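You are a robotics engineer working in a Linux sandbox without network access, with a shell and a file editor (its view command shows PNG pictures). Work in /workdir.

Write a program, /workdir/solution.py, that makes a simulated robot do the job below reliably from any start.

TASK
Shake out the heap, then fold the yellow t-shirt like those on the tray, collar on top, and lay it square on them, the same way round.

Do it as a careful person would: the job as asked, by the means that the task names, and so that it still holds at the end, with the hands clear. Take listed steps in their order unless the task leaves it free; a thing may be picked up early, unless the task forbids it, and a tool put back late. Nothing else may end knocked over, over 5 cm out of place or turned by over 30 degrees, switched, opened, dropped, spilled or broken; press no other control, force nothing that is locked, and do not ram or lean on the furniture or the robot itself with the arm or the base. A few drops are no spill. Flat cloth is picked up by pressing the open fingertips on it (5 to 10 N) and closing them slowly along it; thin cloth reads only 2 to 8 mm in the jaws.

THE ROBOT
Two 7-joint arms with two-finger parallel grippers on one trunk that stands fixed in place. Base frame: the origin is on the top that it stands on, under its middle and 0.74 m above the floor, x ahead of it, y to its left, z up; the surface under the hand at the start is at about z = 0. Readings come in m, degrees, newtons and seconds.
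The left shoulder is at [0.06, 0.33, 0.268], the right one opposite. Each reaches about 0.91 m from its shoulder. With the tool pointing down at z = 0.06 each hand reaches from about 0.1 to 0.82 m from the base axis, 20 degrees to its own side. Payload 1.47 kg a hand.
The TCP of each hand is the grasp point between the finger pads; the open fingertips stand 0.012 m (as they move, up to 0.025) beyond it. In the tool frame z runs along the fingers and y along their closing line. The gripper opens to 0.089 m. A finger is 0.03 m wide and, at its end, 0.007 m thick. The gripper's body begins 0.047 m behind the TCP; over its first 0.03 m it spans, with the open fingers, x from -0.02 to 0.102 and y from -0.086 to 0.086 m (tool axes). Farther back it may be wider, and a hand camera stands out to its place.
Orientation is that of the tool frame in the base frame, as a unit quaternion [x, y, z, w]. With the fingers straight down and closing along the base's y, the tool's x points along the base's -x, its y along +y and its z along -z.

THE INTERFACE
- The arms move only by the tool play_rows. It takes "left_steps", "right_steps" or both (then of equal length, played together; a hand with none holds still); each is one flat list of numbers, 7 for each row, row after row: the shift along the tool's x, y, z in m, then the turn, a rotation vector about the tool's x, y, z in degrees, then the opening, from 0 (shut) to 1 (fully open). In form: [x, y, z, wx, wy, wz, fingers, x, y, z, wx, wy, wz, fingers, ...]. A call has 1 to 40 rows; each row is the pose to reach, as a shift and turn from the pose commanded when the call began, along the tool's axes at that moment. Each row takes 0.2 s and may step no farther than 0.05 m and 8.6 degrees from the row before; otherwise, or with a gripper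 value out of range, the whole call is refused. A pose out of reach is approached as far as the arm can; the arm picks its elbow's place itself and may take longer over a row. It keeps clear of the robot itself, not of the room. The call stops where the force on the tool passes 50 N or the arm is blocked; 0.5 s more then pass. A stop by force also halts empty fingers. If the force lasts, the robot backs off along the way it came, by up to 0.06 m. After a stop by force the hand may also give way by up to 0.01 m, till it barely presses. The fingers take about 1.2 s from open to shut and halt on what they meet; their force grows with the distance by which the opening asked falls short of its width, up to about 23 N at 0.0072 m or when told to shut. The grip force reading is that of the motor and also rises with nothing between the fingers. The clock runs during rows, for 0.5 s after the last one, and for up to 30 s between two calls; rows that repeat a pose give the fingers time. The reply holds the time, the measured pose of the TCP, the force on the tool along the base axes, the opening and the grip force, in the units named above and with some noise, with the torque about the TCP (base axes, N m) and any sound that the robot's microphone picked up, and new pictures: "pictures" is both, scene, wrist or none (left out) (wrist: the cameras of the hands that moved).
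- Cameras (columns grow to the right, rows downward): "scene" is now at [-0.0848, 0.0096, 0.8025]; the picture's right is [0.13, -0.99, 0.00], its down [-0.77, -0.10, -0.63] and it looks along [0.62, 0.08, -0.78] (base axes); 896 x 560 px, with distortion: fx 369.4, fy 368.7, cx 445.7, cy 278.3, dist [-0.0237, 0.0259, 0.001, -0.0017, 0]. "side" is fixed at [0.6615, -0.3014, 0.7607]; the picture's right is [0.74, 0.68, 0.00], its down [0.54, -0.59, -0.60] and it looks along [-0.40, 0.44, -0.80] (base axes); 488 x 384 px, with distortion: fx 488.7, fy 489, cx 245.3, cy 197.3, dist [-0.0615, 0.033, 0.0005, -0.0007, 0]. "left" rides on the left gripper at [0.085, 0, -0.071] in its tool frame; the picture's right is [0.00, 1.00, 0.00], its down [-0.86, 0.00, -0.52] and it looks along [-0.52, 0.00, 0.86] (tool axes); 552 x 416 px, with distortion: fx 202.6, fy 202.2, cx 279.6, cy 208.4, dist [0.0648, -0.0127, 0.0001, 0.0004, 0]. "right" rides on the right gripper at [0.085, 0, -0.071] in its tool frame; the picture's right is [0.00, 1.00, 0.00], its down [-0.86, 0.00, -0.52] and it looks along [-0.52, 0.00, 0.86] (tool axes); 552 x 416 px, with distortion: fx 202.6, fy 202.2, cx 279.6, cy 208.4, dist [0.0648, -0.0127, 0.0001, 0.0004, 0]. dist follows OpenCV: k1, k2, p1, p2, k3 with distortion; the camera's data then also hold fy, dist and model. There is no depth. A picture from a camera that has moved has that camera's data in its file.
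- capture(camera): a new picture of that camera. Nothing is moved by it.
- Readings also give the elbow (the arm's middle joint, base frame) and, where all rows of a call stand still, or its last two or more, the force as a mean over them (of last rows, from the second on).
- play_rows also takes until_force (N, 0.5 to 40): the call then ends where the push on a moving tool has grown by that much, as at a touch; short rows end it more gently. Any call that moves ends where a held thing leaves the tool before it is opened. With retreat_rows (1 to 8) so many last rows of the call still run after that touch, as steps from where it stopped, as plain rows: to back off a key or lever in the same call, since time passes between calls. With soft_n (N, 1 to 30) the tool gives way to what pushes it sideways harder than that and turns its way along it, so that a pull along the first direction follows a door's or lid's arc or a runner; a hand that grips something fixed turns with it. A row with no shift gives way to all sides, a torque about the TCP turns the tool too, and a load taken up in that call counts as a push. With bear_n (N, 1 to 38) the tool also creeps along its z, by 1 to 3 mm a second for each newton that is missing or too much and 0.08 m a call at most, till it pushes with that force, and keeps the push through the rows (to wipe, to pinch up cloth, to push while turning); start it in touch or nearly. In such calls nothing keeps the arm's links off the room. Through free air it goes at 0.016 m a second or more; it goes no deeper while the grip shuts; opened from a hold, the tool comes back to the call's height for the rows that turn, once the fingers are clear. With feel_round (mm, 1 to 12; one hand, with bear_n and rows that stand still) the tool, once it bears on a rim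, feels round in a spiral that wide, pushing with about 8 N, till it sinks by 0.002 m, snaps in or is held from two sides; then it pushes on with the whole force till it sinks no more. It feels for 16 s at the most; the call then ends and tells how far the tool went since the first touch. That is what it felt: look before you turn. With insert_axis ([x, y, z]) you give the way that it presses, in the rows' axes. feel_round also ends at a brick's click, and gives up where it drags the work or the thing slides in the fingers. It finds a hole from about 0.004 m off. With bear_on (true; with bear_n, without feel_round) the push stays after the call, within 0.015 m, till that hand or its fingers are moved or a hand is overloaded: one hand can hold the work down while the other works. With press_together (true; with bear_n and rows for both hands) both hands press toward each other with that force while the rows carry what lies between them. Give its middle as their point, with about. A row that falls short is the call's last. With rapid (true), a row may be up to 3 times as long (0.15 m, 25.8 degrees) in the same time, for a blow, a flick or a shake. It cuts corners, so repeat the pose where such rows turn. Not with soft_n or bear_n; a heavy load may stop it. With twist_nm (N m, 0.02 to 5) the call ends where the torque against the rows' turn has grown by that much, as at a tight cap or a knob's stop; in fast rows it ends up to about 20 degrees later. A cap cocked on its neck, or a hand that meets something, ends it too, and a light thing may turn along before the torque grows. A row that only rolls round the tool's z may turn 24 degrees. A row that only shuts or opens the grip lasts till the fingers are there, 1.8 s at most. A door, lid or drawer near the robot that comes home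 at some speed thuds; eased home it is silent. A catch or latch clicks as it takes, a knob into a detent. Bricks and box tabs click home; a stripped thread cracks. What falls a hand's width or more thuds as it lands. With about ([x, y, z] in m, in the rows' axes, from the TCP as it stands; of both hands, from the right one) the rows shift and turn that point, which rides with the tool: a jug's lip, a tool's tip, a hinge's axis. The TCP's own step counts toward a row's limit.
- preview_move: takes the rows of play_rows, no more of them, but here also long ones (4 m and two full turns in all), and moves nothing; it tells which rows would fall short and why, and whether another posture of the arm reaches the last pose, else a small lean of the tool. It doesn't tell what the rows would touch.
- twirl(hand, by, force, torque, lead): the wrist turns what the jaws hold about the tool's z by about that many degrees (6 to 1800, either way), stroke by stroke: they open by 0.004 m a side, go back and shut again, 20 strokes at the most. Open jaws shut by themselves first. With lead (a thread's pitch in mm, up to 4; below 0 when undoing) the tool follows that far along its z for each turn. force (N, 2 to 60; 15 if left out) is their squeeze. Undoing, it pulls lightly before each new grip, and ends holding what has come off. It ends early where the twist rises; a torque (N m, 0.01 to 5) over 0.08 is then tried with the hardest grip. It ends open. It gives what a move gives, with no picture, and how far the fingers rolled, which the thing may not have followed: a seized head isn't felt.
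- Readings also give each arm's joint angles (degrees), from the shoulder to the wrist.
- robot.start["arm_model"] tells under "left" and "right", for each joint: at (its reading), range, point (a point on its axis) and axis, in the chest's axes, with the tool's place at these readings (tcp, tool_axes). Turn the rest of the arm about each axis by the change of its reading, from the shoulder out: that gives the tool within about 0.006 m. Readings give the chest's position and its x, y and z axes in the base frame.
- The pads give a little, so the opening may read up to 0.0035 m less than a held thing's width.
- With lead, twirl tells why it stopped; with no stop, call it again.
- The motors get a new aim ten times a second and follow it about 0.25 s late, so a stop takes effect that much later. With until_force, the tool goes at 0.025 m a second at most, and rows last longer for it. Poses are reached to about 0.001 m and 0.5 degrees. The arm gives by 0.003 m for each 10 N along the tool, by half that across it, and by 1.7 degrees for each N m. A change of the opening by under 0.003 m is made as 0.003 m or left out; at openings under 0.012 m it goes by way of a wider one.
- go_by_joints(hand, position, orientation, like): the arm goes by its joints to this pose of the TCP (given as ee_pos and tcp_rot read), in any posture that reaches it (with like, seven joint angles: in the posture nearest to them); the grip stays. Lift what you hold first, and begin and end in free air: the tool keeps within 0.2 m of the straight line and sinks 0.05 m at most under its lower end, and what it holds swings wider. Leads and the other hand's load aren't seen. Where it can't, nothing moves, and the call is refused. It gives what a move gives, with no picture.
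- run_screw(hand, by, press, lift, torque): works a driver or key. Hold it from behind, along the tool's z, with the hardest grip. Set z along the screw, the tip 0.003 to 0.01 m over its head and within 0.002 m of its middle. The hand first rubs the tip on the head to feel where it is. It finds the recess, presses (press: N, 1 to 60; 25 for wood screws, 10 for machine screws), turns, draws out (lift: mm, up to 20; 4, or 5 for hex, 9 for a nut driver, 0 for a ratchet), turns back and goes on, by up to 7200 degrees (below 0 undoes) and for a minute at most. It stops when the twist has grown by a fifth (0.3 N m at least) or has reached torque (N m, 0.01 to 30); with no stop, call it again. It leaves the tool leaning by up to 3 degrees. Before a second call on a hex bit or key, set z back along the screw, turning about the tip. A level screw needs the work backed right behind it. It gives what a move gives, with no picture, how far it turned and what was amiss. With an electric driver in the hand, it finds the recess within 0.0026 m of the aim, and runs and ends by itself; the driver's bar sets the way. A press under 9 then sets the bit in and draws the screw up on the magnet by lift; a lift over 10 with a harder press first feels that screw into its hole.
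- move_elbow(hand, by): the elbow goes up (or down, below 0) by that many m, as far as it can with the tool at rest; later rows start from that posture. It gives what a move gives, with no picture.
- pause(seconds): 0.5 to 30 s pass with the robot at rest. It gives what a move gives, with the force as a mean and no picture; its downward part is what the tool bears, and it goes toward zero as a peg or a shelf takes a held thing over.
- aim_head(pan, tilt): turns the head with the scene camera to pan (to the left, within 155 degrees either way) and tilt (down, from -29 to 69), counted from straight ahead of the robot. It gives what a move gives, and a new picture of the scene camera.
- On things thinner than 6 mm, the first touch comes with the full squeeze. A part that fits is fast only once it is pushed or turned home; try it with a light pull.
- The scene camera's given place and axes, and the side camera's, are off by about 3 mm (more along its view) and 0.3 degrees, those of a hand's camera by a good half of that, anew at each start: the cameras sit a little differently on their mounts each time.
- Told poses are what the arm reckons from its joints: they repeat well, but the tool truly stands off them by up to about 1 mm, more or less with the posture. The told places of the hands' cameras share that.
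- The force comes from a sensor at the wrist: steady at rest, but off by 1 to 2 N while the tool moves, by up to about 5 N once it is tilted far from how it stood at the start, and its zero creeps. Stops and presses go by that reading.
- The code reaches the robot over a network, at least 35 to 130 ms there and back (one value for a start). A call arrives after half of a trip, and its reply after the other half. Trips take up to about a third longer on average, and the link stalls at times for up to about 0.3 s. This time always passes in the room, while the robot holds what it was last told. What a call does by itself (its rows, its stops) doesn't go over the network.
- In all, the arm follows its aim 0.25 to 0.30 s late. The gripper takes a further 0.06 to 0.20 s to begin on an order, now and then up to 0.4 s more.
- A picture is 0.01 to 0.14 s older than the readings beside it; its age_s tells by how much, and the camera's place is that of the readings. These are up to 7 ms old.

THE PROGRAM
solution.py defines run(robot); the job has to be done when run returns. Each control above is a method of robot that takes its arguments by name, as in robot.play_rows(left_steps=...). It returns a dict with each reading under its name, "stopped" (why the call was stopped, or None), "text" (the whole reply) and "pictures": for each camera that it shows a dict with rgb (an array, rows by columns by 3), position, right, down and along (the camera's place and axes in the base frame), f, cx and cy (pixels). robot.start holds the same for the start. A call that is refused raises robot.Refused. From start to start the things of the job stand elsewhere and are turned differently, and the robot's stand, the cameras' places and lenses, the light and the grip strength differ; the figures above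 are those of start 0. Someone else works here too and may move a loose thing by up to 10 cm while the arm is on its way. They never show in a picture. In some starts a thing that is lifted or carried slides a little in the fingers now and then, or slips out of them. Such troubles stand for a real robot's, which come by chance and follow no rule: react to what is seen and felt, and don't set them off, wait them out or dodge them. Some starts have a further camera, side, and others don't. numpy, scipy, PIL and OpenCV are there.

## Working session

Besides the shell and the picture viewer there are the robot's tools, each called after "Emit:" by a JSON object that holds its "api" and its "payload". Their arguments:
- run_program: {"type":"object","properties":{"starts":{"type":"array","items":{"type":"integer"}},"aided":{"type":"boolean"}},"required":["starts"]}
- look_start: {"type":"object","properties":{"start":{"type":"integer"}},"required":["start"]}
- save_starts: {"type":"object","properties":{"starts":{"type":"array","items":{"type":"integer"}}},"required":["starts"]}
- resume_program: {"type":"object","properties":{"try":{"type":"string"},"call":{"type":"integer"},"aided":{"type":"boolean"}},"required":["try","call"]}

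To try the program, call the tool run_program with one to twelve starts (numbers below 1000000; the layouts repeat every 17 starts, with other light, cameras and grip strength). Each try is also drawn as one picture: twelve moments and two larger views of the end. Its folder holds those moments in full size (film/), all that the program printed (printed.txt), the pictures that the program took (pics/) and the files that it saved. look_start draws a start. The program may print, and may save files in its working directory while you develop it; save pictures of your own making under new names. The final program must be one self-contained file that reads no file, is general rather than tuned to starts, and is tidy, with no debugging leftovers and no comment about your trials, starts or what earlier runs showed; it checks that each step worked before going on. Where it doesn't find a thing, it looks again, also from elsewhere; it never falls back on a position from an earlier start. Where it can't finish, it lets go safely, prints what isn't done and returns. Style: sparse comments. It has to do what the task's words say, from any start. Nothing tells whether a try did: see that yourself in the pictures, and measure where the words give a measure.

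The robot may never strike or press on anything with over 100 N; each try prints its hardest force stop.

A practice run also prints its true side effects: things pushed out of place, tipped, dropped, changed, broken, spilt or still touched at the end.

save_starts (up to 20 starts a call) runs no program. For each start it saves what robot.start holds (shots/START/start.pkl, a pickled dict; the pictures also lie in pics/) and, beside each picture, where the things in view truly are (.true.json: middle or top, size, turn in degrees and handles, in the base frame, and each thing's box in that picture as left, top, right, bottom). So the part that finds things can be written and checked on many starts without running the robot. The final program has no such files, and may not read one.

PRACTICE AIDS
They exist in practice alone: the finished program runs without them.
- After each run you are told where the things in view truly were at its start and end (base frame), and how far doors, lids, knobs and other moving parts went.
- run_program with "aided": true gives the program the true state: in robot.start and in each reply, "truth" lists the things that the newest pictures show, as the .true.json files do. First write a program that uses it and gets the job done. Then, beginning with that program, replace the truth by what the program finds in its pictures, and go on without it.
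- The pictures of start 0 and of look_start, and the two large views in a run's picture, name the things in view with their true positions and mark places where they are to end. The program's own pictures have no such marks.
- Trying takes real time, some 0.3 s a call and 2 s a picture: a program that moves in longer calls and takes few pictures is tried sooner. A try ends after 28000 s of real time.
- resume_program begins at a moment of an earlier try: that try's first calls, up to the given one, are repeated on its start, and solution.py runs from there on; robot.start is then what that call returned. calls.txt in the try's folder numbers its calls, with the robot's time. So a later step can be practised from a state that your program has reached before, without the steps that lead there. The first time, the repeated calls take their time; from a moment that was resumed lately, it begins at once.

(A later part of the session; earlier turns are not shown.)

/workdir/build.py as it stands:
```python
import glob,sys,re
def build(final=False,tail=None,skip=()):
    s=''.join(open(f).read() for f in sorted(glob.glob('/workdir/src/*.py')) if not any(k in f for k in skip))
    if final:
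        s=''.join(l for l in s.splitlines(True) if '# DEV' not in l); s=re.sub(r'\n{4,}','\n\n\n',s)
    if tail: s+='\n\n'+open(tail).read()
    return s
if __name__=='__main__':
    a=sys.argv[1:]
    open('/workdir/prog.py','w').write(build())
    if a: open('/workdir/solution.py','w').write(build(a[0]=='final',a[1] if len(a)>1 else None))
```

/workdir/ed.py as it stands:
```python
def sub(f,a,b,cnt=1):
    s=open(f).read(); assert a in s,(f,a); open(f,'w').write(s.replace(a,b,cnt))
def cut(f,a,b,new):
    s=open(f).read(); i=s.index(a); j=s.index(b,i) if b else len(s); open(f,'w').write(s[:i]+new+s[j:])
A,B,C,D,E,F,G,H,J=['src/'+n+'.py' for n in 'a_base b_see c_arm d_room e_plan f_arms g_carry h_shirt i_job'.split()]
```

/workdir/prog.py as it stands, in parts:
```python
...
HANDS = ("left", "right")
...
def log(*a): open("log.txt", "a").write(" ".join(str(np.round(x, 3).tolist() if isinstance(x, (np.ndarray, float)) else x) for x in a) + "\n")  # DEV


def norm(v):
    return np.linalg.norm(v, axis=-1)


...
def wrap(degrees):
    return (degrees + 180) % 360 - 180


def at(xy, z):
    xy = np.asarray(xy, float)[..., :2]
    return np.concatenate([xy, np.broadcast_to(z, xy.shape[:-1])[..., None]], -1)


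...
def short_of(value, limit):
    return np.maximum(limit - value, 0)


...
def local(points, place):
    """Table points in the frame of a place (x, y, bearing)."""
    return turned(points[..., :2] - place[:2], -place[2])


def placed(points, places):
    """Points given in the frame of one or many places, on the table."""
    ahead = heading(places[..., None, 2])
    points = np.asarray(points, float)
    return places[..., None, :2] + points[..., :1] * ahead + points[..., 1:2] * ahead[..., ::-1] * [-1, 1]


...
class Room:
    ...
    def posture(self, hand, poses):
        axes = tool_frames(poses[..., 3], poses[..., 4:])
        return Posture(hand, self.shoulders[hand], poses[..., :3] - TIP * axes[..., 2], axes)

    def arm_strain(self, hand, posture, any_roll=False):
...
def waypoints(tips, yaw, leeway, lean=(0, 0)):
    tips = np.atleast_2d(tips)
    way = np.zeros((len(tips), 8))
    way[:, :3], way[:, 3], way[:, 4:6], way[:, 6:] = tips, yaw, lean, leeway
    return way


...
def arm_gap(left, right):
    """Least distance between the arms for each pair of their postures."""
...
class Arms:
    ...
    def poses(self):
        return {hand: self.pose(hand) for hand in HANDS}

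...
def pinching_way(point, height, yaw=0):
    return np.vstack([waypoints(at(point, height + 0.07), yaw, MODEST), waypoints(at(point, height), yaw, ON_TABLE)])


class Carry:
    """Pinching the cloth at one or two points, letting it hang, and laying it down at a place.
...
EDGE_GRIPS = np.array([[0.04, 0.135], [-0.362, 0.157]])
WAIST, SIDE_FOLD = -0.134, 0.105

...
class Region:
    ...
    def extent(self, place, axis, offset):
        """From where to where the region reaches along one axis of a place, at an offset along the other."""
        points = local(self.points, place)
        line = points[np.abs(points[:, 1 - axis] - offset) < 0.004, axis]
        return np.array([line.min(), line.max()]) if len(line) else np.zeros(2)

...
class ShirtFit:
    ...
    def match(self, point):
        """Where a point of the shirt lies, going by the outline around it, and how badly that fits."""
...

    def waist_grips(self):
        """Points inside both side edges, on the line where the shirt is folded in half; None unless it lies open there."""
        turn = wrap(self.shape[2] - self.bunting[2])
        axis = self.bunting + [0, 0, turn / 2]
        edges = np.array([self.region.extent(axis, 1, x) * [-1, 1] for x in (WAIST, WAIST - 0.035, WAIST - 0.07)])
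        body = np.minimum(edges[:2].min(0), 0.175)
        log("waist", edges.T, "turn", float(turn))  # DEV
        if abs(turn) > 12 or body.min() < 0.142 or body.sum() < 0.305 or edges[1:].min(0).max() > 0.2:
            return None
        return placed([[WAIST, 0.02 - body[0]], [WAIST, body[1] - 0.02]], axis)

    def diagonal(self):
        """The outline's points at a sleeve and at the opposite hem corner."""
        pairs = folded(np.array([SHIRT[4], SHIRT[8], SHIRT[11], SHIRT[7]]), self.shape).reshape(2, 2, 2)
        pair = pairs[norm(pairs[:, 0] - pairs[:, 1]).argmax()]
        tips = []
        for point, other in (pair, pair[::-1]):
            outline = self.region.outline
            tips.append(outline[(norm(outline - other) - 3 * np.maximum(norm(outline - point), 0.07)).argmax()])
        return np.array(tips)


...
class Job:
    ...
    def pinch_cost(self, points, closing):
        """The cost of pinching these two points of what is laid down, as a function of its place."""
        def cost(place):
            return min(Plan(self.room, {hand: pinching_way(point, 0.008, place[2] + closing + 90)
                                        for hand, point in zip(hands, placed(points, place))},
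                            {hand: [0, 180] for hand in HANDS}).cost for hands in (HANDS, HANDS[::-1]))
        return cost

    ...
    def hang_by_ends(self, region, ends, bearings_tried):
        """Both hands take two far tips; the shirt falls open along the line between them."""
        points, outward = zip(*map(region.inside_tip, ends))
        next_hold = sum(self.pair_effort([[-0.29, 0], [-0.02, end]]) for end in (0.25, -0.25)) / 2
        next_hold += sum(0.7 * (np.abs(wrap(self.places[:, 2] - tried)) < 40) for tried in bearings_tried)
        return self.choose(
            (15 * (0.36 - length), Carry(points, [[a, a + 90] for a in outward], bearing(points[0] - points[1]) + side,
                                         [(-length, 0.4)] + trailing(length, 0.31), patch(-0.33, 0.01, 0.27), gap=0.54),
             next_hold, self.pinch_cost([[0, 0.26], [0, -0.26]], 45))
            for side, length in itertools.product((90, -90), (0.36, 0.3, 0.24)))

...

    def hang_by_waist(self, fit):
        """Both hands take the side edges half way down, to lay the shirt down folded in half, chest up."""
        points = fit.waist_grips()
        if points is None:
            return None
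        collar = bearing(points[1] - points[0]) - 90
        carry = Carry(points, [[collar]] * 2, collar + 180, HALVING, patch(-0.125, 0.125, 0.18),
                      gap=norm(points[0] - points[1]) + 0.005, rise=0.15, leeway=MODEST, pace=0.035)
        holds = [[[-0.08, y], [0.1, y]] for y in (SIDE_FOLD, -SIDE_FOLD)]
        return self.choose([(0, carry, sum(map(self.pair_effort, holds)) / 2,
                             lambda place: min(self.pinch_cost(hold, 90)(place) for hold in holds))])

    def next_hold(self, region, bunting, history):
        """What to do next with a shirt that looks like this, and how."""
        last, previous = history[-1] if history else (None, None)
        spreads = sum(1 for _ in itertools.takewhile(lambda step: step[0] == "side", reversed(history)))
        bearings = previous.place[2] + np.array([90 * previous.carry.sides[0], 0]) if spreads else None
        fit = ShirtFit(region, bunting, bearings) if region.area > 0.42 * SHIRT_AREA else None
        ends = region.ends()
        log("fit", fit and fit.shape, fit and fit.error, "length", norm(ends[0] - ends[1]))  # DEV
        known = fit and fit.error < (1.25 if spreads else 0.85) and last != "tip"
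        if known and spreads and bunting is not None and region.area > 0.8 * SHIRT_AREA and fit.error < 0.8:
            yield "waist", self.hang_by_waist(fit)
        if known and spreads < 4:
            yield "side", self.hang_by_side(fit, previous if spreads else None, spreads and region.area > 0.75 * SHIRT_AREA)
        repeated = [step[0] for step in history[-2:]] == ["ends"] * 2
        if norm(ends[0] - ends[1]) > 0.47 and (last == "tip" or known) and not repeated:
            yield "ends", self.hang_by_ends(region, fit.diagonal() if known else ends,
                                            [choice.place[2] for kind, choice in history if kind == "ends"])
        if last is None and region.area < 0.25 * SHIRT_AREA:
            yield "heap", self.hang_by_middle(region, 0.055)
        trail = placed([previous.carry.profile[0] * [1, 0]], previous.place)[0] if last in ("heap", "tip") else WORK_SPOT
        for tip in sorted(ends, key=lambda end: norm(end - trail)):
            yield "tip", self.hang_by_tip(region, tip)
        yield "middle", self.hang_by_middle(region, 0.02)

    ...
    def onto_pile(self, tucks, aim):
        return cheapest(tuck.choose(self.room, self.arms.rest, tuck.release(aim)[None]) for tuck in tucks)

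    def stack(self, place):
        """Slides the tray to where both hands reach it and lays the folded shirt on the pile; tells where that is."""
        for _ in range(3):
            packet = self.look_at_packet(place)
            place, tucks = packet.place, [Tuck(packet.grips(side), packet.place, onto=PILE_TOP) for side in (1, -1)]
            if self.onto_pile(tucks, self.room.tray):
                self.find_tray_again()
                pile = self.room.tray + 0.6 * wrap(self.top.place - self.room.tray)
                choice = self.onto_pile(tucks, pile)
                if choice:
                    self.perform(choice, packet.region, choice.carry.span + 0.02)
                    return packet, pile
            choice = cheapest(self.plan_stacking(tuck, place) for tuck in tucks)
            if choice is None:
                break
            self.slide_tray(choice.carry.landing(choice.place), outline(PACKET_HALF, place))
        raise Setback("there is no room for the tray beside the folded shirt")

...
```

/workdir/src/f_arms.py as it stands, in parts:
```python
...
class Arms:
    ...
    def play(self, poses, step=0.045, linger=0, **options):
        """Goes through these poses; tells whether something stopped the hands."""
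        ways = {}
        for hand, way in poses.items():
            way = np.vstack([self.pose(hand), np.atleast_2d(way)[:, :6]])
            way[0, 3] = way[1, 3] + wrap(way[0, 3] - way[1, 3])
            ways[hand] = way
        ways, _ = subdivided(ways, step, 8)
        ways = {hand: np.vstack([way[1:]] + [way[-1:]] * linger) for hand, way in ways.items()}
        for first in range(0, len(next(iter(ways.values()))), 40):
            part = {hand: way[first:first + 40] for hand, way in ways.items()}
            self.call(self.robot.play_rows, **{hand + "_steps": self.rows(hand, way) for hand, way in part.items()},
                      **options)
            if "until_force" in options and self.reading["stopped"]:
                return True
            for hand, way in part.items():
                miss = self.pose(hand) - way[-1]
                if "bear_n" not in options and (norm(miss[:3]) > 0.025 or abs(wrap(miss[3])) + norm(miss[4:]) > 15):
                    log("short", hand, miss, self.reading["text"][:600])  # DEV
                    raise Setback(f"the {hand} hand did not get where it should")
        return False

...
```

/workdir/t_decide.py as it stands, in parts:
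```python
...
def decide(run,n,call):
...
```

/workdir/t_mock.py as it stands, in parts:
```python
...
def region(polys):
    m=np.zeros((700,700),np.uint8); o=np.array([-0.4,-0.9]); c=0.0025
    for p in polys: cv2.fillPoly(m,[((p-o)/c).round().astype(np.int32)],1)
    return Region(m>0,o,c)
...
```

```bash
cd /workdir; python3 - <<'EOF'
from ed import *
cut(H,'    def waist_grips','    def diagonal','''    def waist_grips(self, narrowest):
        """Points inside both side edges, on the line where the shirt is folded in half; None unless it lies open there."""
        axis = np.r_[(self.shape[:2] + self.bunting[:2]) / 2, self.shape[2]]
        edges = np.array([self.region.extent(axis, 1, x) * [-1, 1] for x in (WAIST, WAIST - 0.035, WAIST - 0.07)])
        body = edges[:2].min(0)
        log("waist", edges.T, "print", local(self.bunting, self.shape), float(wrap(self.shape[2] - self.bunting[2])))  # DEV
        if norm(self.shape[:2] - self.bunting[:2]) > 0.03 or abs(wrap(self.shape[2] - self.bunting[2])) > 16:
            return None
        if not narrowest < body.sum() < 0.365 or edges.min() < 0.115:
            return None
        return placed([[WAIST, 0.02 - body[0]], [WAIST, body[1] - 0.02]], axis)

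''')
sub(J,'def hang_by_waist(self, fit):','def hang_by_waist(self, fit, narrowest):')
sub(J,'fit.waist_grips()','fit.waist_grips(narrowest)')
sub(J,'self.hang_by_waist(fit)','self.hang_by_waist(fit, 0.304 if spreads == 1 else 0.285)')
sub(J,'''            if self.onto_pile(tucks, self.room.tray):''','''            if self.onto_pile(tucks, self.room.tray):''')
EOF
python3 build.py dev; python3 - <<'EOF'
import t_decide as T
for a in '0:76 0:91 1:72 1:117 2:77 4:90 5:73 10:79 10:96 13:106 14:93'.split():
    T.decide('022',*a.split(':')); print(a,*[l.strip()[:110] for l in T.LINES if l.startswith(('waist','carry'))])
EOF
timeout 300 python3 t_mock.py "[0,5]"
```

```text
0:76 waist [[0.17, 0.169, 0.168], [0.152, 0.155, 0.161]] print [-0.007, -0.001] 9.053 carry ('right', 'left') from [[0.368, -0.189], [0.563, 0.014]] to [0.347, -0.062, 135.25] travel -0.144
0:91 waist [[0.163, 0.165, 0.166], [0.184, 0.181, 0.182]] print [-0.014, -0.011] -3.4 carry ('right', 'left') from [[0.246, -0.31], [0.514, -0.165]] to [0.333, -0.077, 120.25] travel -0.144
1:72 waist [[0.173, 0.174, 0.172], [0.13, 0.127, 0.12]] print [-0.018, 0.0] -12.401 carry ('right', 'left') from [[0.226, -0.102], [0.49, 0.186]] to [0.184, 0.091, 165.25] travel -0.39
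1:117 waist [[0.167, 0.171, 0.172], [0.143, 0.135, 0.13]] print [-0.004, -0.006] -7.927 carry ('right', 'left') from [[0.247, -0.118], [0.437, 0.219]] to [0.184, 0.091, 165.25] travel -0.39
2:77 waist [[0.155, 0.157, 0.162], [0.182, 0.179, 0.177]] print [-0.01, -0.006] -4.164 carry ('right', 'left') from [[0.263, -0.274], [0.526, -0.142]] to [0.328, -0.079, 119.25] travel -0.144
4:90 waist [[0.156, 0.16, 0.162], [0.163, 0.167, 0.168]] print [-0.006, -0.008] -1.376 carry ('left', 'right') from [[0.258, -0.044], [0.535, -0.014]] to [0.292, 0.011, 30.25] travel -0.144
5:73 waist [[0.137, 0.133, 0.129], [0.179, 0.177, 0.174]] print [-0.017, -0.002] 5.905 carry ('left', 'right') from [[0.222, 0.18], [0.292, -0.217]] to [0.188, -0.109, -164.75] travel -0.23
10:79 waist [[0.177, 0.176, 0.174], [0.147, 0.146, 0.145]] print [-0.003, 0.003] 13.269 carry ('right', 'left') from [[0.389, -0.177], [0.521, 0.072]] to [0.314, -0.038, 134.75] travel -0.144
10:96 waist [[0.157, 0.161, 0.163], [0.178, 0.176, 0.177]] print [-0.007, -0.004] -1.964 carry ('right', 'left') from [[0.269, -0.233], [0.53, -0.099]] to [0.342, -0.066, 134.75] travel -0.144
13:106 waist [[0.173, 0.173, 0.173], [0.137, 0.139, 0.141]] print [-0.006, 0.003] -2.447 carry ('left', 'right') from [[0.46, -0.093], [0.232, -0.236]] to [0.452, -0.183, -29.75] travel -0.144
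14:93 waist [[0.15, 0.15, 0.149], [0.181, 0.18, 0.177]] print [-0.009, -0.003] -0.299 carry ('right', 'left') from [[0.259, -0.287], [0.504, -0.133]] to [0.311, -0.041, 134.75] travel -0.144
0 tray [ 0.49 -0.51 47.  ] r:0.50/0.3 r:0.60/0.5 rl:0.36/1.4 lr:0.39/1.9 lr:0.14/0.7 lr:0.08/-1.3 lr:0.06/0.7 sim 245 cpu 13
5 tray [  0.1   -0.61 -22.  ] l:0.50/0.2 r:0.60/0.3 rl:0.36/1.7 lr:0.36/2.7 rl:0.39f/3.1 rl:0.39f/2.9 lr:0.14/1.5 rl:0.08/3.0 rl:0.06/1.3 sim 331 cpu 23
```

```bash
cd /workdir; sed -i 's/WAIST, SIDE_FOLD = -0.134/WAIST, SIDE_FOLD = -0.138/' src/h_shirt.py; python3 build.py dev; cat > t5.py <<'EOF'
import t_decide as T, prog, numpy as np, sys
from prog import *
orig=Carry.plan
def plan(s,room,rest,hands,place):
    p=orig(s,room,rest,hands,place)
    if len(s.profile)==int(sys.argv[4]):
        st={h:room.arm_strain(h,room.posture(h,p.poses[h])) for h in HANDS}
        L,R=(room.posture(h,p.poses[h]).links for h in HANDS); g=np.array([arm_gap(L[k:k+1],R[k:k+1])[0,0] for k in range(len(L))])
        print(hands,s.points.round(2).tolist(),place.round(2),round(p.cost),{h:[(int(k),round(float(st[h][k]),1)) for k in np.flatnonzero(st[h]>1)] for h in HANDS},'gap',np.flatnonzero(g<0.008),'marks',p.marks[[1,7,-1]])
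    return p
Carry.plan=plan
T.decide(*sys.argv[1:4])
EOF
python3 t5.py 022 5 73 6 | head -12
```

```text
('left', 'right') [[0.51, 0.04], [0.25, -0.01]] [ 3.300e-01 -3.000e-02 -4.475e+01] 411 {'left': [(4, 1.7), (5, 1.3)], 'right': []} gap [] marks [ 1  9 18]
('left', 'right') [[0.51, 0.04], [0.25, -0.01]] [  0.33   0.09 -29.75] 410 {'left': [(4, 1.6), (5, 1.1)], 'right': []} gap [] marks [ 1  9 18]
('left', 'right') [[0.51, 0.04], [0.25, -0.01]] [ 3.300e-01 -3.000e-02 -7.475e+01] 619 {'left': [(4, 2.1), (5, 1.9), (6, 1.2)], 'right': []} gap [] marks [ 1  9 18]
('left', 'right') [[0.51, 0.04], [0.25, -0.01]] [  0.33  -0.11 -44.75] 411 {'left': [(4, 1.7), (5, 1.3)], 'right': []} gap [] marks [ 1  9 18]
('right', 'left') [[0.51, 0.04], [0.25, -0.01]] [ 3.100e-01  5.000e-02 -8.975e+01] 820 {'left': [], 'right': [(4, 2.2), (5, 2.0), (6, 1.5), (7, 1.1)]} gap [] marks [ 1  9 18]
('left', 'right') [[0.51, 0.04], [0.25, -0.01]] [ 2.900e-01  1.000e-02 -2.975e+01] 208 {'left': [(4, 1.4)], 'right': []} gap [] marks [ 1  9 18]
('left', 'right') [[0.51, 0.04], [0.25, -0.01]] [ 3.300e-01  5.000e-02 -5.975e+01] 414 {'left': [(4, 1.9), (5, 1.6)], 'right': []} gap [] marks [ 1  9 18]
('left', 'right') [[0.51, 0.04], [0.25, -0.01]] [  0.37  -0.03 -14.75] 410 {'left': [(4, 1.7), (5, 1.2)], 'right': []} gap [] marks [ 1  9 18]
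('right', 'left') [[0.51, 0.04], [0.25, -0.01]] [ 3.1000e-01 -3.0000e-02 -1.0475e+02] 1634 {'left': [], 'right': [(4, 2.1), (5, 2.3), (6, 2.1), (7, 1.9), (8, 1.6), (9, 1.3), (10, 1.4), (11, 1.4)]} gap [] marks [ 1  9 18]
('left', 'right') [[0.51, 0.04], [0.25, -0.01]] [  0.37   0.17 -14.75] 410 {'left': [(4, 1.7), (5, 1.2)], 'right': []} gap [] marks [ 1  9 18]
('left', 'right') [[0.51, 0.04], [0.25, -0.01]] [  0.37  -0.15 -14.75] 410 {'left': [(4, 1.7), (5, 1.2)], 'right': []} gap [] marks [ 1  9 18]
('right', 'left') [[0.51, 0.04], [0.25, -0.01]] [ 2.9000e-01  5.0000e-02 -1.3475e+02] 1642 {'left': [], 'right': [(4, 2.1), (5, 2.4), (6, 2.4), (7, 2.4), (8, 1.9), (9, 1.6), (10, 1.6), (11, 1.3)]} gap [] marks [ 1  9 18]
```

```bash
cd /workdir; python3 - <<'EOF'
from ed import *
sub(G,'''        ways = {}
        for n, hand in enumerate(hands):
            point = self.points[n]
            lifted = placed([[0, self.sides[n] * min(self.span, self.gap) / 2]], middles)[:, 0]
            way = np.vstack([pinching_way(point, self.height), waypoints(at(lifted, heights), 0, self.leeway),
''','''        lifted = placed(np.outer(self.sides, [0, min(self.span, self.gap) / 2]), middles)
        to_wall = room.depth - (lifted @ room.normal).max(-1)
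        lifted -= (short_of(to_wall, 0.125) * np.interp(share, [0, 0.2, 0.8, 1], [0.4, 1, 1, 0]))[:, None, None] * room.normal
        ways = {}
        for n, hand in enumerate(hands):
            way = np.vstack([pinching_way(self.points[n], self.height), waypoints(at(lifted[:, n], heights), 0, self.leeway),
''')
EOF
python3 build.py dev; python3 t5.py 022 5 73 6 | head -4; python3 t5.py 022 16 57 4 | head -12
```

```text
('left', 'right') [[0.51, 0.04], [0.25, -0.01]] [ 3.300e-01 -3.000e-02 -4.475e+01] 8 {'left': [], 'right': []} gap [] marks [ 1 10 19]
('left', 'right') [[0.51, 0.04], [0.25, -0.01]] [  0.33   0.09 -29.75] 8 {'left': [], 'right': []} gap [] marks [ 1 10 19]
('left', 'right') [[0.51, 0.04], [0.25, -0.01]] [ 3.300e-01 -3.000e-02 -7.475e+01] 11 {'left': [], 'right': []} gap [] marks [ 1 10 19]
('left', 'right') [[0.21, 0.07], [0.5, -0.15]] [0.49 0.01 0.5 ] 1226 {'left': [(22, 1.2), (23, 1.2)], 'right': [(0, 1.1), (1, 2.3), (22, 1.2), (23, 1.1)]} gap [] marks [ 1 13 23]
('right', 'left') [[0.21, 0.07], [0.5, -0.15]] [0.49 0.01 0.5 ] 2927 {'left': [(0, 1.5), (1, 2.7), (2, 1.5)], 'right': []} gap [12 13 14 15 16 17 19 20 21 22 23] marks [ 1 13 23]
('left', 'right') [[0.21, 0.07], [0.5, -0.15]] [0.45 0.01 0.5 ] 419 {'left': [], 'right': [(0, 1.1), (1, 2.3)]} gap [] marks [ 1 13 22]
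('left', 'right') [[0.21, 0.07], [0.5, -0.15]] [0.47 0.01 0.5 ] 420 {'left': [], 'right': [(0, 1.1), (1, 2.3)]} gap [] marks [ 1 13 22]
('left', 'right') [[0.21, 0.07], [0.5, -0.15]] [ 0.43  0.09 15.5 ] 420 {'left': [], 'right': [(0, 1.1), (1, 2.3)]} gap [] marks [ 1 11 20]
('left', 'right') [[0.21, 0.07], [0.5, -0.15]] [ 0.47 -0.03  0.5 ] 421 {'left': [], 'right': [(0, 1.1), (1, 2.3)]} gap [] marks [ 1 13 22]
('left', 'right') [[0.21, 0.07], [0.5, -0.15]] [ 0.49 -0.07  0.5 ] 1225 {'left': [(21, 1.0), (22, 1.0)], 'right': [(0, 1.1), (1, 2.3), (21, 1.2), (22, 1.2)]} gap [] marks [ 1 13 22]
('left', 'right') [[0.21, 0.07], [0.5, -0.15]] [0.49 0.05 0.5 ] 1225 {'left': [(20, 1.2), (21, 1.2)], 'right': [(0, 1.1), (1, 2.3), (20, 1.0), (21, 1.0)]} gap [] marks [ 1 12 21]
('left', 'right') [[0.21, 0.07], [0.5, -0.15]] [ 0.49 -0.11  0.5 ] 1028 {'left': [(21, 1.0)], 'right': [(0, 1.1), (1, 2.3), (21, 1.2), (22, 1.2)]} gap [] marks [ 1 13 22]
('left', 'right') [[0.21, 0.07], [0.5, -0.15]] [0.49 0.09 0.5 ] 1030 {'left': [(20, 1.2), (21, 1.2)], 'right': [(0, 1.3), (1, 1.3), (20, 1.0)]} gap [] marks [ 1 12 21]
('left', 'right') [[0.21, 0.07], [0.5, -0.15]] [ 0.49 -0.03  0.5 ] 1225 {'left': [(20, 1.2), (21, 1.0)], 'right': [(0, 1.1), (1, 2.3), (20, 1.2), (21, 1.2)]} gap [] marks [ 1 12 21]
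('left', 'right') [[0.21, 0.07], [0.5, -0.15]] [ 0.49 -0.15  0.5 ] 1028 {'left': [(21, 1.0)], 'right': [(0, 1.1), (1, 2.3), (21, 1.2), (22, 1.2)]} gap [] marks [ 1 13 22]Traceback (most recent call last):
  File "/workdir/t5.py", line 12, in <module>
    T.decide(*sys.argv[1:4])
    ~~~~~~~~^^^^^^^^^^^^^^^^
  File "/workdir/t_decide.py", line 24, in decide
    t=time.time(); kind,ch=next((s for s in j.next_hold(region,b,[(last,Choice(0,c,None,pl,None))]) if s[1]),(None,None))
                           ~~~~^^^^^^^^^^^^^^^^^^^^^^^^^^^^^^^^^^^^^^^^^^^^^^^^^^^^^^^^^^^^^^^^^^^^^^^^^^^^^^^^^^^^^^^^^^
  File "/workdir/t_decide.py", line 24, in <genexpr>
    t=time.time(); kind,ch=next((s for s in j.next_hold(region,b,[(last,Choice(0,c,None,pl,None))]) if s[1]),(None,None))
                                            ~~~~~~~~~~~^^^^^^^^^^^^^^^^^^^^^^^^^^^^^^^^^^^^^^^^^^^^
  File "/workdir/prog.py", line 1412, in next_hold
    yield "side", self.hang_by_side(fit, previous if spreads else None, spreads and region.area > 0.75 * SHIRT_AREA)
                  ~~~~~~~~~~~~~~~~~^^^^^^^^^^^^^^^^^^^^^^^^^^^^^^^^^^^^^^^^^^^^^^^^^^^^^^^^^^^^^^^^^^^^^^^^^^^^^^^^^
  File "/workdir/prog.py", line 1386, in hang_by_side
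    return self.choose(options)
           ~~~~~~~~~~~^^^^^^^^^
  File "/workdir/prog.py", line 1328, in choose
    choice = carry.choose(self.room, self.arms.rest, self.places, extra, follow_up)
  File "/workdir/prog.py", line 877, in choose
    plan = self.plan(room, rest, hands, place)
  File "/workdir/t5.py", line 9, in plan
    print(hands,s.points.round(2).tolist(),place.round(2),round(p.cost),{h:[(int(k),round(float(st[h][k]),1)) for k in np.flatnonzero(st[h]>1)] for h in HANDS},'gap',np.flatnonzero(g<0.008),'marks',p.marks[[1,7,-1]])
    ~~~~~^^^^^^^^^^^^^^^^^^^^^^^^^^^^^^^^^^^^^^^^^^^^^^^^^^^^^^^^^^^^^^^^^^^^^^^^^^^^^^^^^^^^^^^^^^^^^^^^^^^^^^^^^^^^^^^^^^^^^^^^^^^^^^^^^^^^^^^^^^^^^^^^^^^^^^^^^^^^^^^^^^^^^^^^^^^^^^^^^^^^^^^^^^^^^^^^^^^^^^^^^^^^^^^
BrokenPipeError: [Errno 32] Broken pipe
```

```bash
cd /workdir; python3 - <<'EOF'
from ed import *
sub(J,'self.pinch_cost([[0, 0.26], [0, -0.26]], 45))','self.pinch_cost([[0.015, 0.26], [0.015, -0.26]], 45))')
EOF
python3 build.py dev; timeout 500 python3 t_mock.py "[8,3]"
```

```text
8 tray [ 0.  -0.6  0. ] l:0.50/0.3 r:0.60/0.7 rl:0.30/3.5 rl:0.30/4.7 lr:0.35f/4.0 lr:0.35f/5.2 lr:0.14/1.4 lr:0.08/3.2 rl:0.06/2.5 sim 380 cpu 37
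3 tray [ 0.38 -0.43 37.5 ] r:0.50/0.2 r:0.60/0.4 rl:0.36/0.7 rl:0.39f/0.9 rl:0.14/0.5 rl:0.08/-1.7 rl:0.06/0.8 sim 251 cpu 9
```

Emit:
{"api": "run_program", "payload": {"starts": [3,6,7,9,11,15,25,33,22,18], "aided": true}}

```text
start 3: the program ran to its end; ended at 404 s after 179 calls; force stops 0; side effects: none; picture: runs/025_start3/film.png
truly, at the start (base frame, m): yellow t-shirt middle [0.492, 0.102, 0.038], its own corners (two of the hem, then the upper outer ends) [[0.555, 0.162, 0.002], [0.508, 0.08, 0.002], [0.407, 0.158, 0.001], [0.586, 0.093, 0.001]], the middle of its top edge [0.387, 0.078, 0.001], 17% lying open; folded yellow t-shirt middle [0.378, -0.43, 0.039], turned -51.0 degrees; folded yellow t-shirt middle [0.386, -0.426, 0.018], turned -54.0 degrees; cream parts tray middle [0.381, -0.425, 0.006], turned -52.0 degrees
truly, at the end (base frame, m): yellow t-shirt middle [0.349, -0.413, 0.062], its own corners (two of the hem, then the upper outer ends) [[0.371, -0.315, 0.058], [0.429, -0.369, 0.051], [0.341, -0.403, 0.051], [0.383, -0.412, 0.065]], the middle of its top edge [0.459, -0.356, 0.052], 27% lying open; folded yellow t-shirt middle [0.371, -0.427, 0.039], turned -54.0 degrees; folded yellow t-shirt middle [0.381, -0.424, 0.018], turned -57.0 degrees; cream parts tray middle [0.376, -0.419, 0.006], turned -55.0 degrees

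start 6: the program ran to its end; ended at 425 s after 172 calls; force stops 0; side effects: none; picture: runs/025_start6/film.png
truly, at the start (base frame, m): yellow t-shirt middle [0.536, -0.026, 0.038], its own corners (two of the hem, then the upper outer ends) [[0.617, 0.007, 0.002], [0.544, -0.052, 0.002], [0.473, 0.054, 0.001], [0.622, -0.064, 0.001]], the middle of its top edge [0.428, -0.015, 0.001], 17% lying open; folded yellow t-shirt middle [0.346, -0.415, 0.039], turned -55.0 degrees; folded yellow t-shirt middle [0.356, -0.411, 0.018], turned -58.0 degrees; cream parts tray middle [0.349, -0.41, 0.006], turned -56.0 degrees; tea towel middle [0.695, -0.011, 0.635], its own corners [[0.85, -0.156, 0.483], [0.561, 0.144, 0.475], [0.543, 0.128, 0.481], [0.822, -0.162, 0.47]], 6% lying open
truly, at the end (base frame, m): yellow t-shirt middle [0.334, -0.406, 0.064], its own corners (two of the hem, then the upper outer ends) [[0.409, -0.33, 0.051], [0.44, -0.37, 0.051], [0.341, -0.406, 0.054], [0.387, -0.399, 0.059]], the middle of its top edge [0.444, -0.348, 0.062], 25% lying open; folded yellow t-shirt middle [0.348, -0.419, 0.039], turned -53.0 degrees; folded yellow t-shirt middle [0.358, -0.415, 0.018], turned -56.0 degrees; cream parts tray middle [0.351, -0.413, 0.006], turned -54.0 degrees

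start 7: the program ran to its end; ended at 344 s after 144 calls; force stops 0; side effects: none; picture: runs/025_start7/film.png
truly, at the start (base frame, m): yellow t-shirt middle [0.551, -0.001, 0.038], its own corners (two of the hem, then the upper outer ends) [[0.614, 0.056, 0.002], [0.568, -0.022, 0.002], [0.465, 0.054, 0.001], [0.645, -0.007, 0.001]], the middle of its top edge [0.446, -0.027, 0.001], 17% lying open; tea towel middle [0.695, -0.011, 0.635], its own corners [[0.85, -0.156, 0.483], [0.561, 0.144, 0.475], [0.543, 0.128, 0.481], [0.822, -0.162, 0.47]], 6% lying open
truly, at the end (base frame, m): yellow t-shirt middle [0.454, -0.54, 0.061], its own corners (two of the hem, then the upper outer ends) [[0.446, -0.608, 0.068], [0.446, -0.504, 0.051], [0.483, -0.486, 0.05], [0.509, -0.55, 0.066]], the middle of its top edge [0.576, -0.458, 0.032], 31% lying open; folded yellow t-shirt middle [0.475, -0.541, 0.039], turned -64.0 degrees; folded yellow t-shirt middle [0.481, -0.533, 0.018], turned -66.0 degrees; cream parts tray middle [0.478, -0.536, 0.006], turned -65.0 degrees

start 9: the program ran to its end; ended at 644 s after 266 calls; force stops 0; side effects: none; picture: runs/025_start9/film.png
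truly, at the start (base frame, m): yellow t-shirt middle [0.51, -0.041, 0.038], its own corners (two of the hem, then the upper outer ends) [[0.595, -0.021, 0.002], [0.516, -0.068, 0.002], [0.458, 0.047, 0.001], [0.591, -0.09, 0.001]], the middle of its top edge [0.405, -0.016, 0.001], 17% lying open; tea towel middle [0.695, -0.011, 0.635], its own corners [[0.85, -0.156, 0.483], [0.561, 0.144, 0.475], [0.543, 0.128, 0.481], [0.822, -0.162, 0.47]], 6% lying open
truly, at the end (base frame, m): yellow t-shirt middle [0.436, -0.471, 0.063], its own corners (two of the hem, then the upper outer ends) [[0.562, -0.423, 0.049], [0.524, -0.483, 0.051], [0.435, -0.444, 0.053], [0.475, -0.488, 0.065]], the middle of its top edge [0.555, -0.459, 0.054], 27% lying open; folded yellow t-shirt middle [0.444, -0.491, 0.039], turned -82.0 degrees; folded yellow t-shirt middle [0.45, -0.484, 0.018], turned -84.0 degrees; cream parts tray middle [0.449, -0.488, 0.006], turned -83.0 degrees
Not done: the tray could not be slid to its place

start 11: the program ran to its end; ended at 285 s after 124 calls; force stops 0; side effects: none; picture: runs/025_start11/film.png
truly, at the start (base frame, m): yellow t-shirt middle [0.467, 0.079, 0.038], its own corners (two of the hem, then the upper outer ends) [[0.547, 0.109, 0.002], [0.475, 0.054, 0.002], [0.406, 0.161, 0.001], [0.552, 0.04, 0.001]], the middle of its top edge [0.36, 0.093, 0.001], 17% lying open
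truly, at the end (base frame, m): yellow t-shirt middle [0.284, 0.104, 0.016], its own corners (two of the hem, then the upper outer ends) [[0.149, 0.108, 0.002], [0.257, 0.233, 0.005], [0.35, 0.031, 0.001], [0.304, 0.089, 0.022]], the middle of its top edge [0.404, -0.026, 0.003], 31% lying open; folded yellow t-shirt middle [0.512, -0.533, 0.039], turned -32.0 degrees; folded yellow t-shirt middle [0.51, -0.517, 0.018], turned -35.0 degrees; cream parts tray middle [0.512, -0.527, 0.006], turned -34.0 degrees
Not done: the shirt is not folded neatly on the pile

start 15: the program ran to its end; ended at 280 s after 122 calls; force stops 0; side effects: none; picture: runs/025_start15/film.png
truly, at the start (base frame, m): yellow t-shirt middle [0.544, -0.004, 0.038], its own corners (two of the hem, then the upper outer ends) [[0.605, 0.056, 0.002], [0.563, -0.023, 0.002], [0.455, 0.045, 0.001], [0.639, -0.003, 0.001]], the middle of its top edge [0.442, -0.037, 0.001], 17% lying open; tea towel middle [0.695, -0.011, 0.635], its own corners [[0.85, -0.156, 0.483], [0.561, 0.144, 0.475], [0.543, 0.128, 0.481], [0.822, -0.162, 0.47]], 6% lying open
truly, at the end (base frame, m): yellow t-shirt middle [0.321, 0.057, 0.015], its own corners (two of the hem, then the upper outer ends) [[0.277, 0.028, 0.01], [0.335, 0.045, 0.006], [0.363, 0.037, 0.001], [0.349, 0.001, 0.015]], the middle of its top edge [0.439, -0.054, 0.002], 31% lying open; folded yellow t-shirt middle [0.414, -0.473, 0.039], turned -21.0 degrees; folded yellow t-shirt middle [0.413, -0.462, 0.018], turned -23.0 degrees; cream parts tray middle [0.414, -0.467, 0.006], turned -22.0 degrees
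Not done: the shirt is not folded neatly on the pile

start 25: the program ran to its end; ended at 779 s after 276 calls; force stops 0; side effects: none; picture: runs/025_start25/film.png
truly, at the start (base frame, m): yellow t-shirt middle [0.394, -0.218, 0.038], its own corners (two of the hem, then the upper outer ends) [[0.476, -0.241, 0.002], [0.386, -0.244, 0.002], [0.393, -0.116, 0.001], [0.44, -0.301, 0.001]], the middle of its top edge [0.316, -0.145, 0.001], 17% lying open; tea towel middle [0.484, -0.399, 0.635], its own corners [[0.49, -0.611, 0.483], [0.499, -0.195, 0.475], [0.474, -0.193, 0.481], [0.467, -0.595, 0.47]], 6% lying open
truly, at the end (base frame, m): yellow t-shirt middle [0.252, 0.02, 0.016], its own corners (two of the hem, then the upper outer ends) [[0.136, -0.043, 0.003], [0.173, -0.008, 0.002], [0.252, 0.031, 0.008], [0.205, 0.046, 0.026]], the middle of its top edge [0.121, 0.039, 0.003], 26% lying open; tea towel middle [0.484, -0.399, 0.635], its own corners [[0.49, -0.611, 0.483], [0.499, -0.195, 0.475], [0.474, -0.193, 0.481], [0.467, -0.595, 0.47]], 6% lying open
Not done: the shirt is not folded neatly on the pile

start 33: the program ran to its end; ended at 738 s after 255 calls; force stops 0; side effects: none; picture: runs/025_start33/film.png
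truly, at the start (base frame, m): yellow t-shirt middle [0.338, -0.163, 0.038], its own corners (two of the hem, then the upper outer ends) [[0.421, -0.175, 0.002], [0.329, -0.189, 0.002], [0.338, -0.061, 0.001], [0.383, -0.246, 0.001]], the middle of its top edge [0.26, -0.089, 0.001], 17% lying open; tea towel middle [0.484, -0.399, 0.635], its own corners [[0.49, -0.611, 0.483], [0.499, -0.195, 0.475], [0.474, -0.193, 0.481], [0.467, -0.595, 0.47]], 6% lying open
truly, at the end (base frame, m): yellow t-shirt middle [0.298, 0.05, 0.008], its own corners (two of the hem, then the upper outer ends) [[0.19, -0.213, 0.002], [0.383, -0.167, 0.004], [0.457, 0.134, 0.001], [0.252, 0.168, 0.001]], the middle of its top edge [0.296, 0.269, 0.002], 66% lying open; tea towel middle [0.484, -0.399, 0.635], its own corners [[0.49, -0.611, 0.483], [0.499, -0.195, 0.475], [0.474, -0.193, 0.481], [0.467, -0.595, 0.47]], 6% lying open
Not done: the shirt could not be shaken out flat

start 22: the program ran to its end; ended at 294 s after 111 calls; force stops 0; side effects: none; picture: runs/025_start22/film.png
truly, at the start (base frame, m): yellow t-shirt middle [0.36, -0.205, 0.038], its own corners (two of the hem, then the upper outer ends) [[0.444, -0.213, 0.002], [0.356, -0.232, 0.002], [0.34, -0.105, 0.001], [0.42, -0.277, 0.001]], the middle of its top edge [0.269, -0.146, 0.001], 17% lying open; tea towel middle [0.534, -0.349, 0.635], its own corners [[0.54, -0.561, 0.483], [0.549, -0.145, 0.475], [0.524, -0.143, 0.481], [0.517, -0.545, 0.47]], 6% lying open
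truly, at the end (base frame, m): yellow t-shirt middle [0.31, 0.084, 0.015], its own corners (two of the hem, then the upper outer ends) [[0.214, 0.012, 0.002], [0.223, 0.057, 0.002], [0.324, 0.113, 0.001], [0.255, 0.074, 0.023]], the middle of its top edge [0.184, 0.083, 0.009], 25% lying open; folded yellow t-shirt middle [0.097, -0.607, 0.039], turned -112.0 degrees; folded yellow t-shirt middle [0.107, -0.603, 0.018], turned -115.0 degrees; cream parts tray middle [0.103, -0.606, 0.006], turned -113.0 degrees; tea towel middle [0.534, -0.349, 0.635], its own corners [[0.54, -0.561, 0.483], [0.549, -0.145, 0.475], [0.524, -0.143, 0.481], [0.517, -0.545, 0.47]], 6% lying open
Not done: the shirt is not folded neatly on the pile

start 18: the program ran to its end; ended at 356 s after 149 calls; force stops 0; side effects: none; picture: runs/025_start18/film.png
truly, at the start (base frame, m): yellow t-shirt middle [0.571, -0.273, 0.038], its own corners (two of the hem, then the upper outer ends) [[0.651, -0.302, 0.002], [0.561, -0.299, 0.002], [0.576, -0.172, 0.001], [0.611, -0.359, 0.001]], the middle of its top edge [0.497, -0.195, 0.001], 17% lying open; tea towel middle [0.684, -0.399, 0.635], its own corners [[0.69, -0.611, 0.483], [0.699, -0.195, 0.475], [0.674, -0.193, 0.481], [0.667, -0.595, 0.47]], 6% lying open
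truly, at the end (base frame, m): yellow t-shirt middle [0.122, -0.525, 0.061], its own corners (two of the hem, then the upper outer ends) [[0.234, -0.487, 0.051], [0.208, -0.533, 0.051], [0.129, -0.497, 0.05], [0.158, -0.533, 0.065]], the middle of its top edge [0.249, -0.51, 0.051], 28% lying open; folded yellow t-shirt middle [0.137, -0.548, 0.039], turned -87.0 degrees; folded yellow t-shirt middle [0.148, -0.541, 0.018], turned -89.0 degrees; cream parts tray middle [0.142, -0.545, 0.006], turned -88.0 degrees
```

```bash
cd /workdir; cat > summ.py <<'EOF'
import sys,re,glob
for d in sorted(glob.glob(f'runs/{sys.argv[1]}_start*'),key=lambda d:int(d.split('start')[1])):
    n=int(d.split('start')[1])
    if sys.argv[2:] and str(n) not in sys.argv[2:]: continue
    out=[]
    for l in open(d+'/log.txt'):
        l=l.strip()
        if l.startswith('step'): out.append(l[5:])
        elif l.startswith(('setback','NOT')): out.append('<'+l[8:60]+'>')
        elif l.startswith('oblong'): m=re.match(r'oblong .* size (\S+) (\S+) bulge (\S+) off (\S+) skew (\S+)',l); out.append('[%s x %s b%s o%s s%.0f]'%(*m.groups()[:4],float(m.group(5))))
        elif l.startswith('haul'): out.append('haul')
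        elif l.startswith('stacked'): out.append('\n      '+l)
        elif l.startswith('short'): out.append('SHORT')
        elif l.startswith('travel') and float(l.split()[1])>=200: out.append('BADTRAVEL')
        elif 'stopped' in l and 'as much as' not in l: out.append('STOP:'+l.split('stopped')[1][:45])
    print(n,f'({n%17})',' '.join(out))
EOF
python3 summ.py 025; python3 top.py 025 3 6 7 9 18
```

```text
3 (3) haul heap tip ends <the fingers caught no cloth> ends side waist [0.24 x 0.379 b0.038 o-0.016 s1] [0.242 x 0.209 b0.014 o0.019 s3] haul [0.243 x 0.207 b0.013 o0.019 s2] 
      stacked x [-0.128, 0.112] y [-0.093, 0.123] print [0.018, 0.009] -4.417 was [0.022, -0.019] haul STOP: in row 9 (right hand): the held thing left t SHORT haul STOP: in row 14 (right hand): the held thing left  SHORT haul
6 (6) haul heap tip ends ends side waist [0.24 x 0.393 b0.033 o0.021 s5] [0.238 x 0.182 b0.006 o0.013 s9] haul [0.239 x 0.183 b0.005 o0.013 s9] 
      stacked x [-0.118, 0.118] y [-0.102, 0.117] print [0.008, 0.018] -5.128 was [0.008, -0.013] haul
7 (7) heap tip ends side waist [0.245 x 0.391 b0.028 o0.012 s1] [0.273 x 0.206 b0.015 o-0.001 s-15] haul [0.273 x 0.207 b0.015 o-0.0 s-15] 
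      stacked x [-0.136, 0.128] y [-0.093, 0.124] print [0.036, 0.023] 3.086 was [0.032, 0.0] haul
9 (9) heap tip ends ends side ends ends side side waist [0.24 x 0.375 b0.034 o0.029 s-2] [0.239 x 0.204 b0.011 o0.007 s-4] haul [0.237 x 0.205 b0.011 o0.008 s-4] 
      stacked x [-0.119, 0.119] y [-0.096, 0.123] print [0.014, 0.017] -0.435 was [0.013, -0.008] haul haul haul haul haul haul < the tray could not be slid to its place>
11 (11) haul heap tip ends side waist [0.241 x 0.39 b0.035 o-0.02 s5] <the folded shirt does not show its print> < the shirt is not folded neatly on the pile> haul
15 (15) haul heap tip ends side waist [0.262 x 0.417 b0.038 o0.009 s2] [0.281 x 0.201 b0.015 o0.002 s-7] <the shirt is not folded to the size of the others> < the shirt is not folded neatly on the pile> haul
18 (1) heap tip ends side waist [0.237 x 0.409 b0.032 o0.009 s2] [0.237 x 0.22 b0.005 o-0.01 s3] haul [0.237 x 0.221 b0.005 o-0.01 s2] 
      stacked x [-0.125, 0.108] y [-0.096, 0.122] print [0.013, 0.028] -0.145 was [0.018, 0.01] haul
22 (5) heap tip ends side waist BADTRAVEL [0.237 x 0.351 b0.018 o0.017 s4] BADTRAVEL SHORT <the left hand did not get where it should> BADTRAVEL < the shirt is not folded neatly on the pile>
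25 (8) heap tip ends tip ends tip ends side side side side ends side side waist [0.246 x 0.345 b0.015 o0.013 s-4] [0.259 x 0.179 b0.01 o0.016 s3] <the shirt is not folded to the size of the others> < the shirt is not folded neatly on the pile>
33 (16) heap tip ends STOP: in row 6 (right hand): the held thing left t STOP: in row 6 (right hand): the held thing left t SHORT <the left hand did not get where it should> tip <the cloth is not in the fingers> tip ends <the fingers caught no cloth> ends side side side side ends tip ends side side < the shirt could not be shaken out flat>
```

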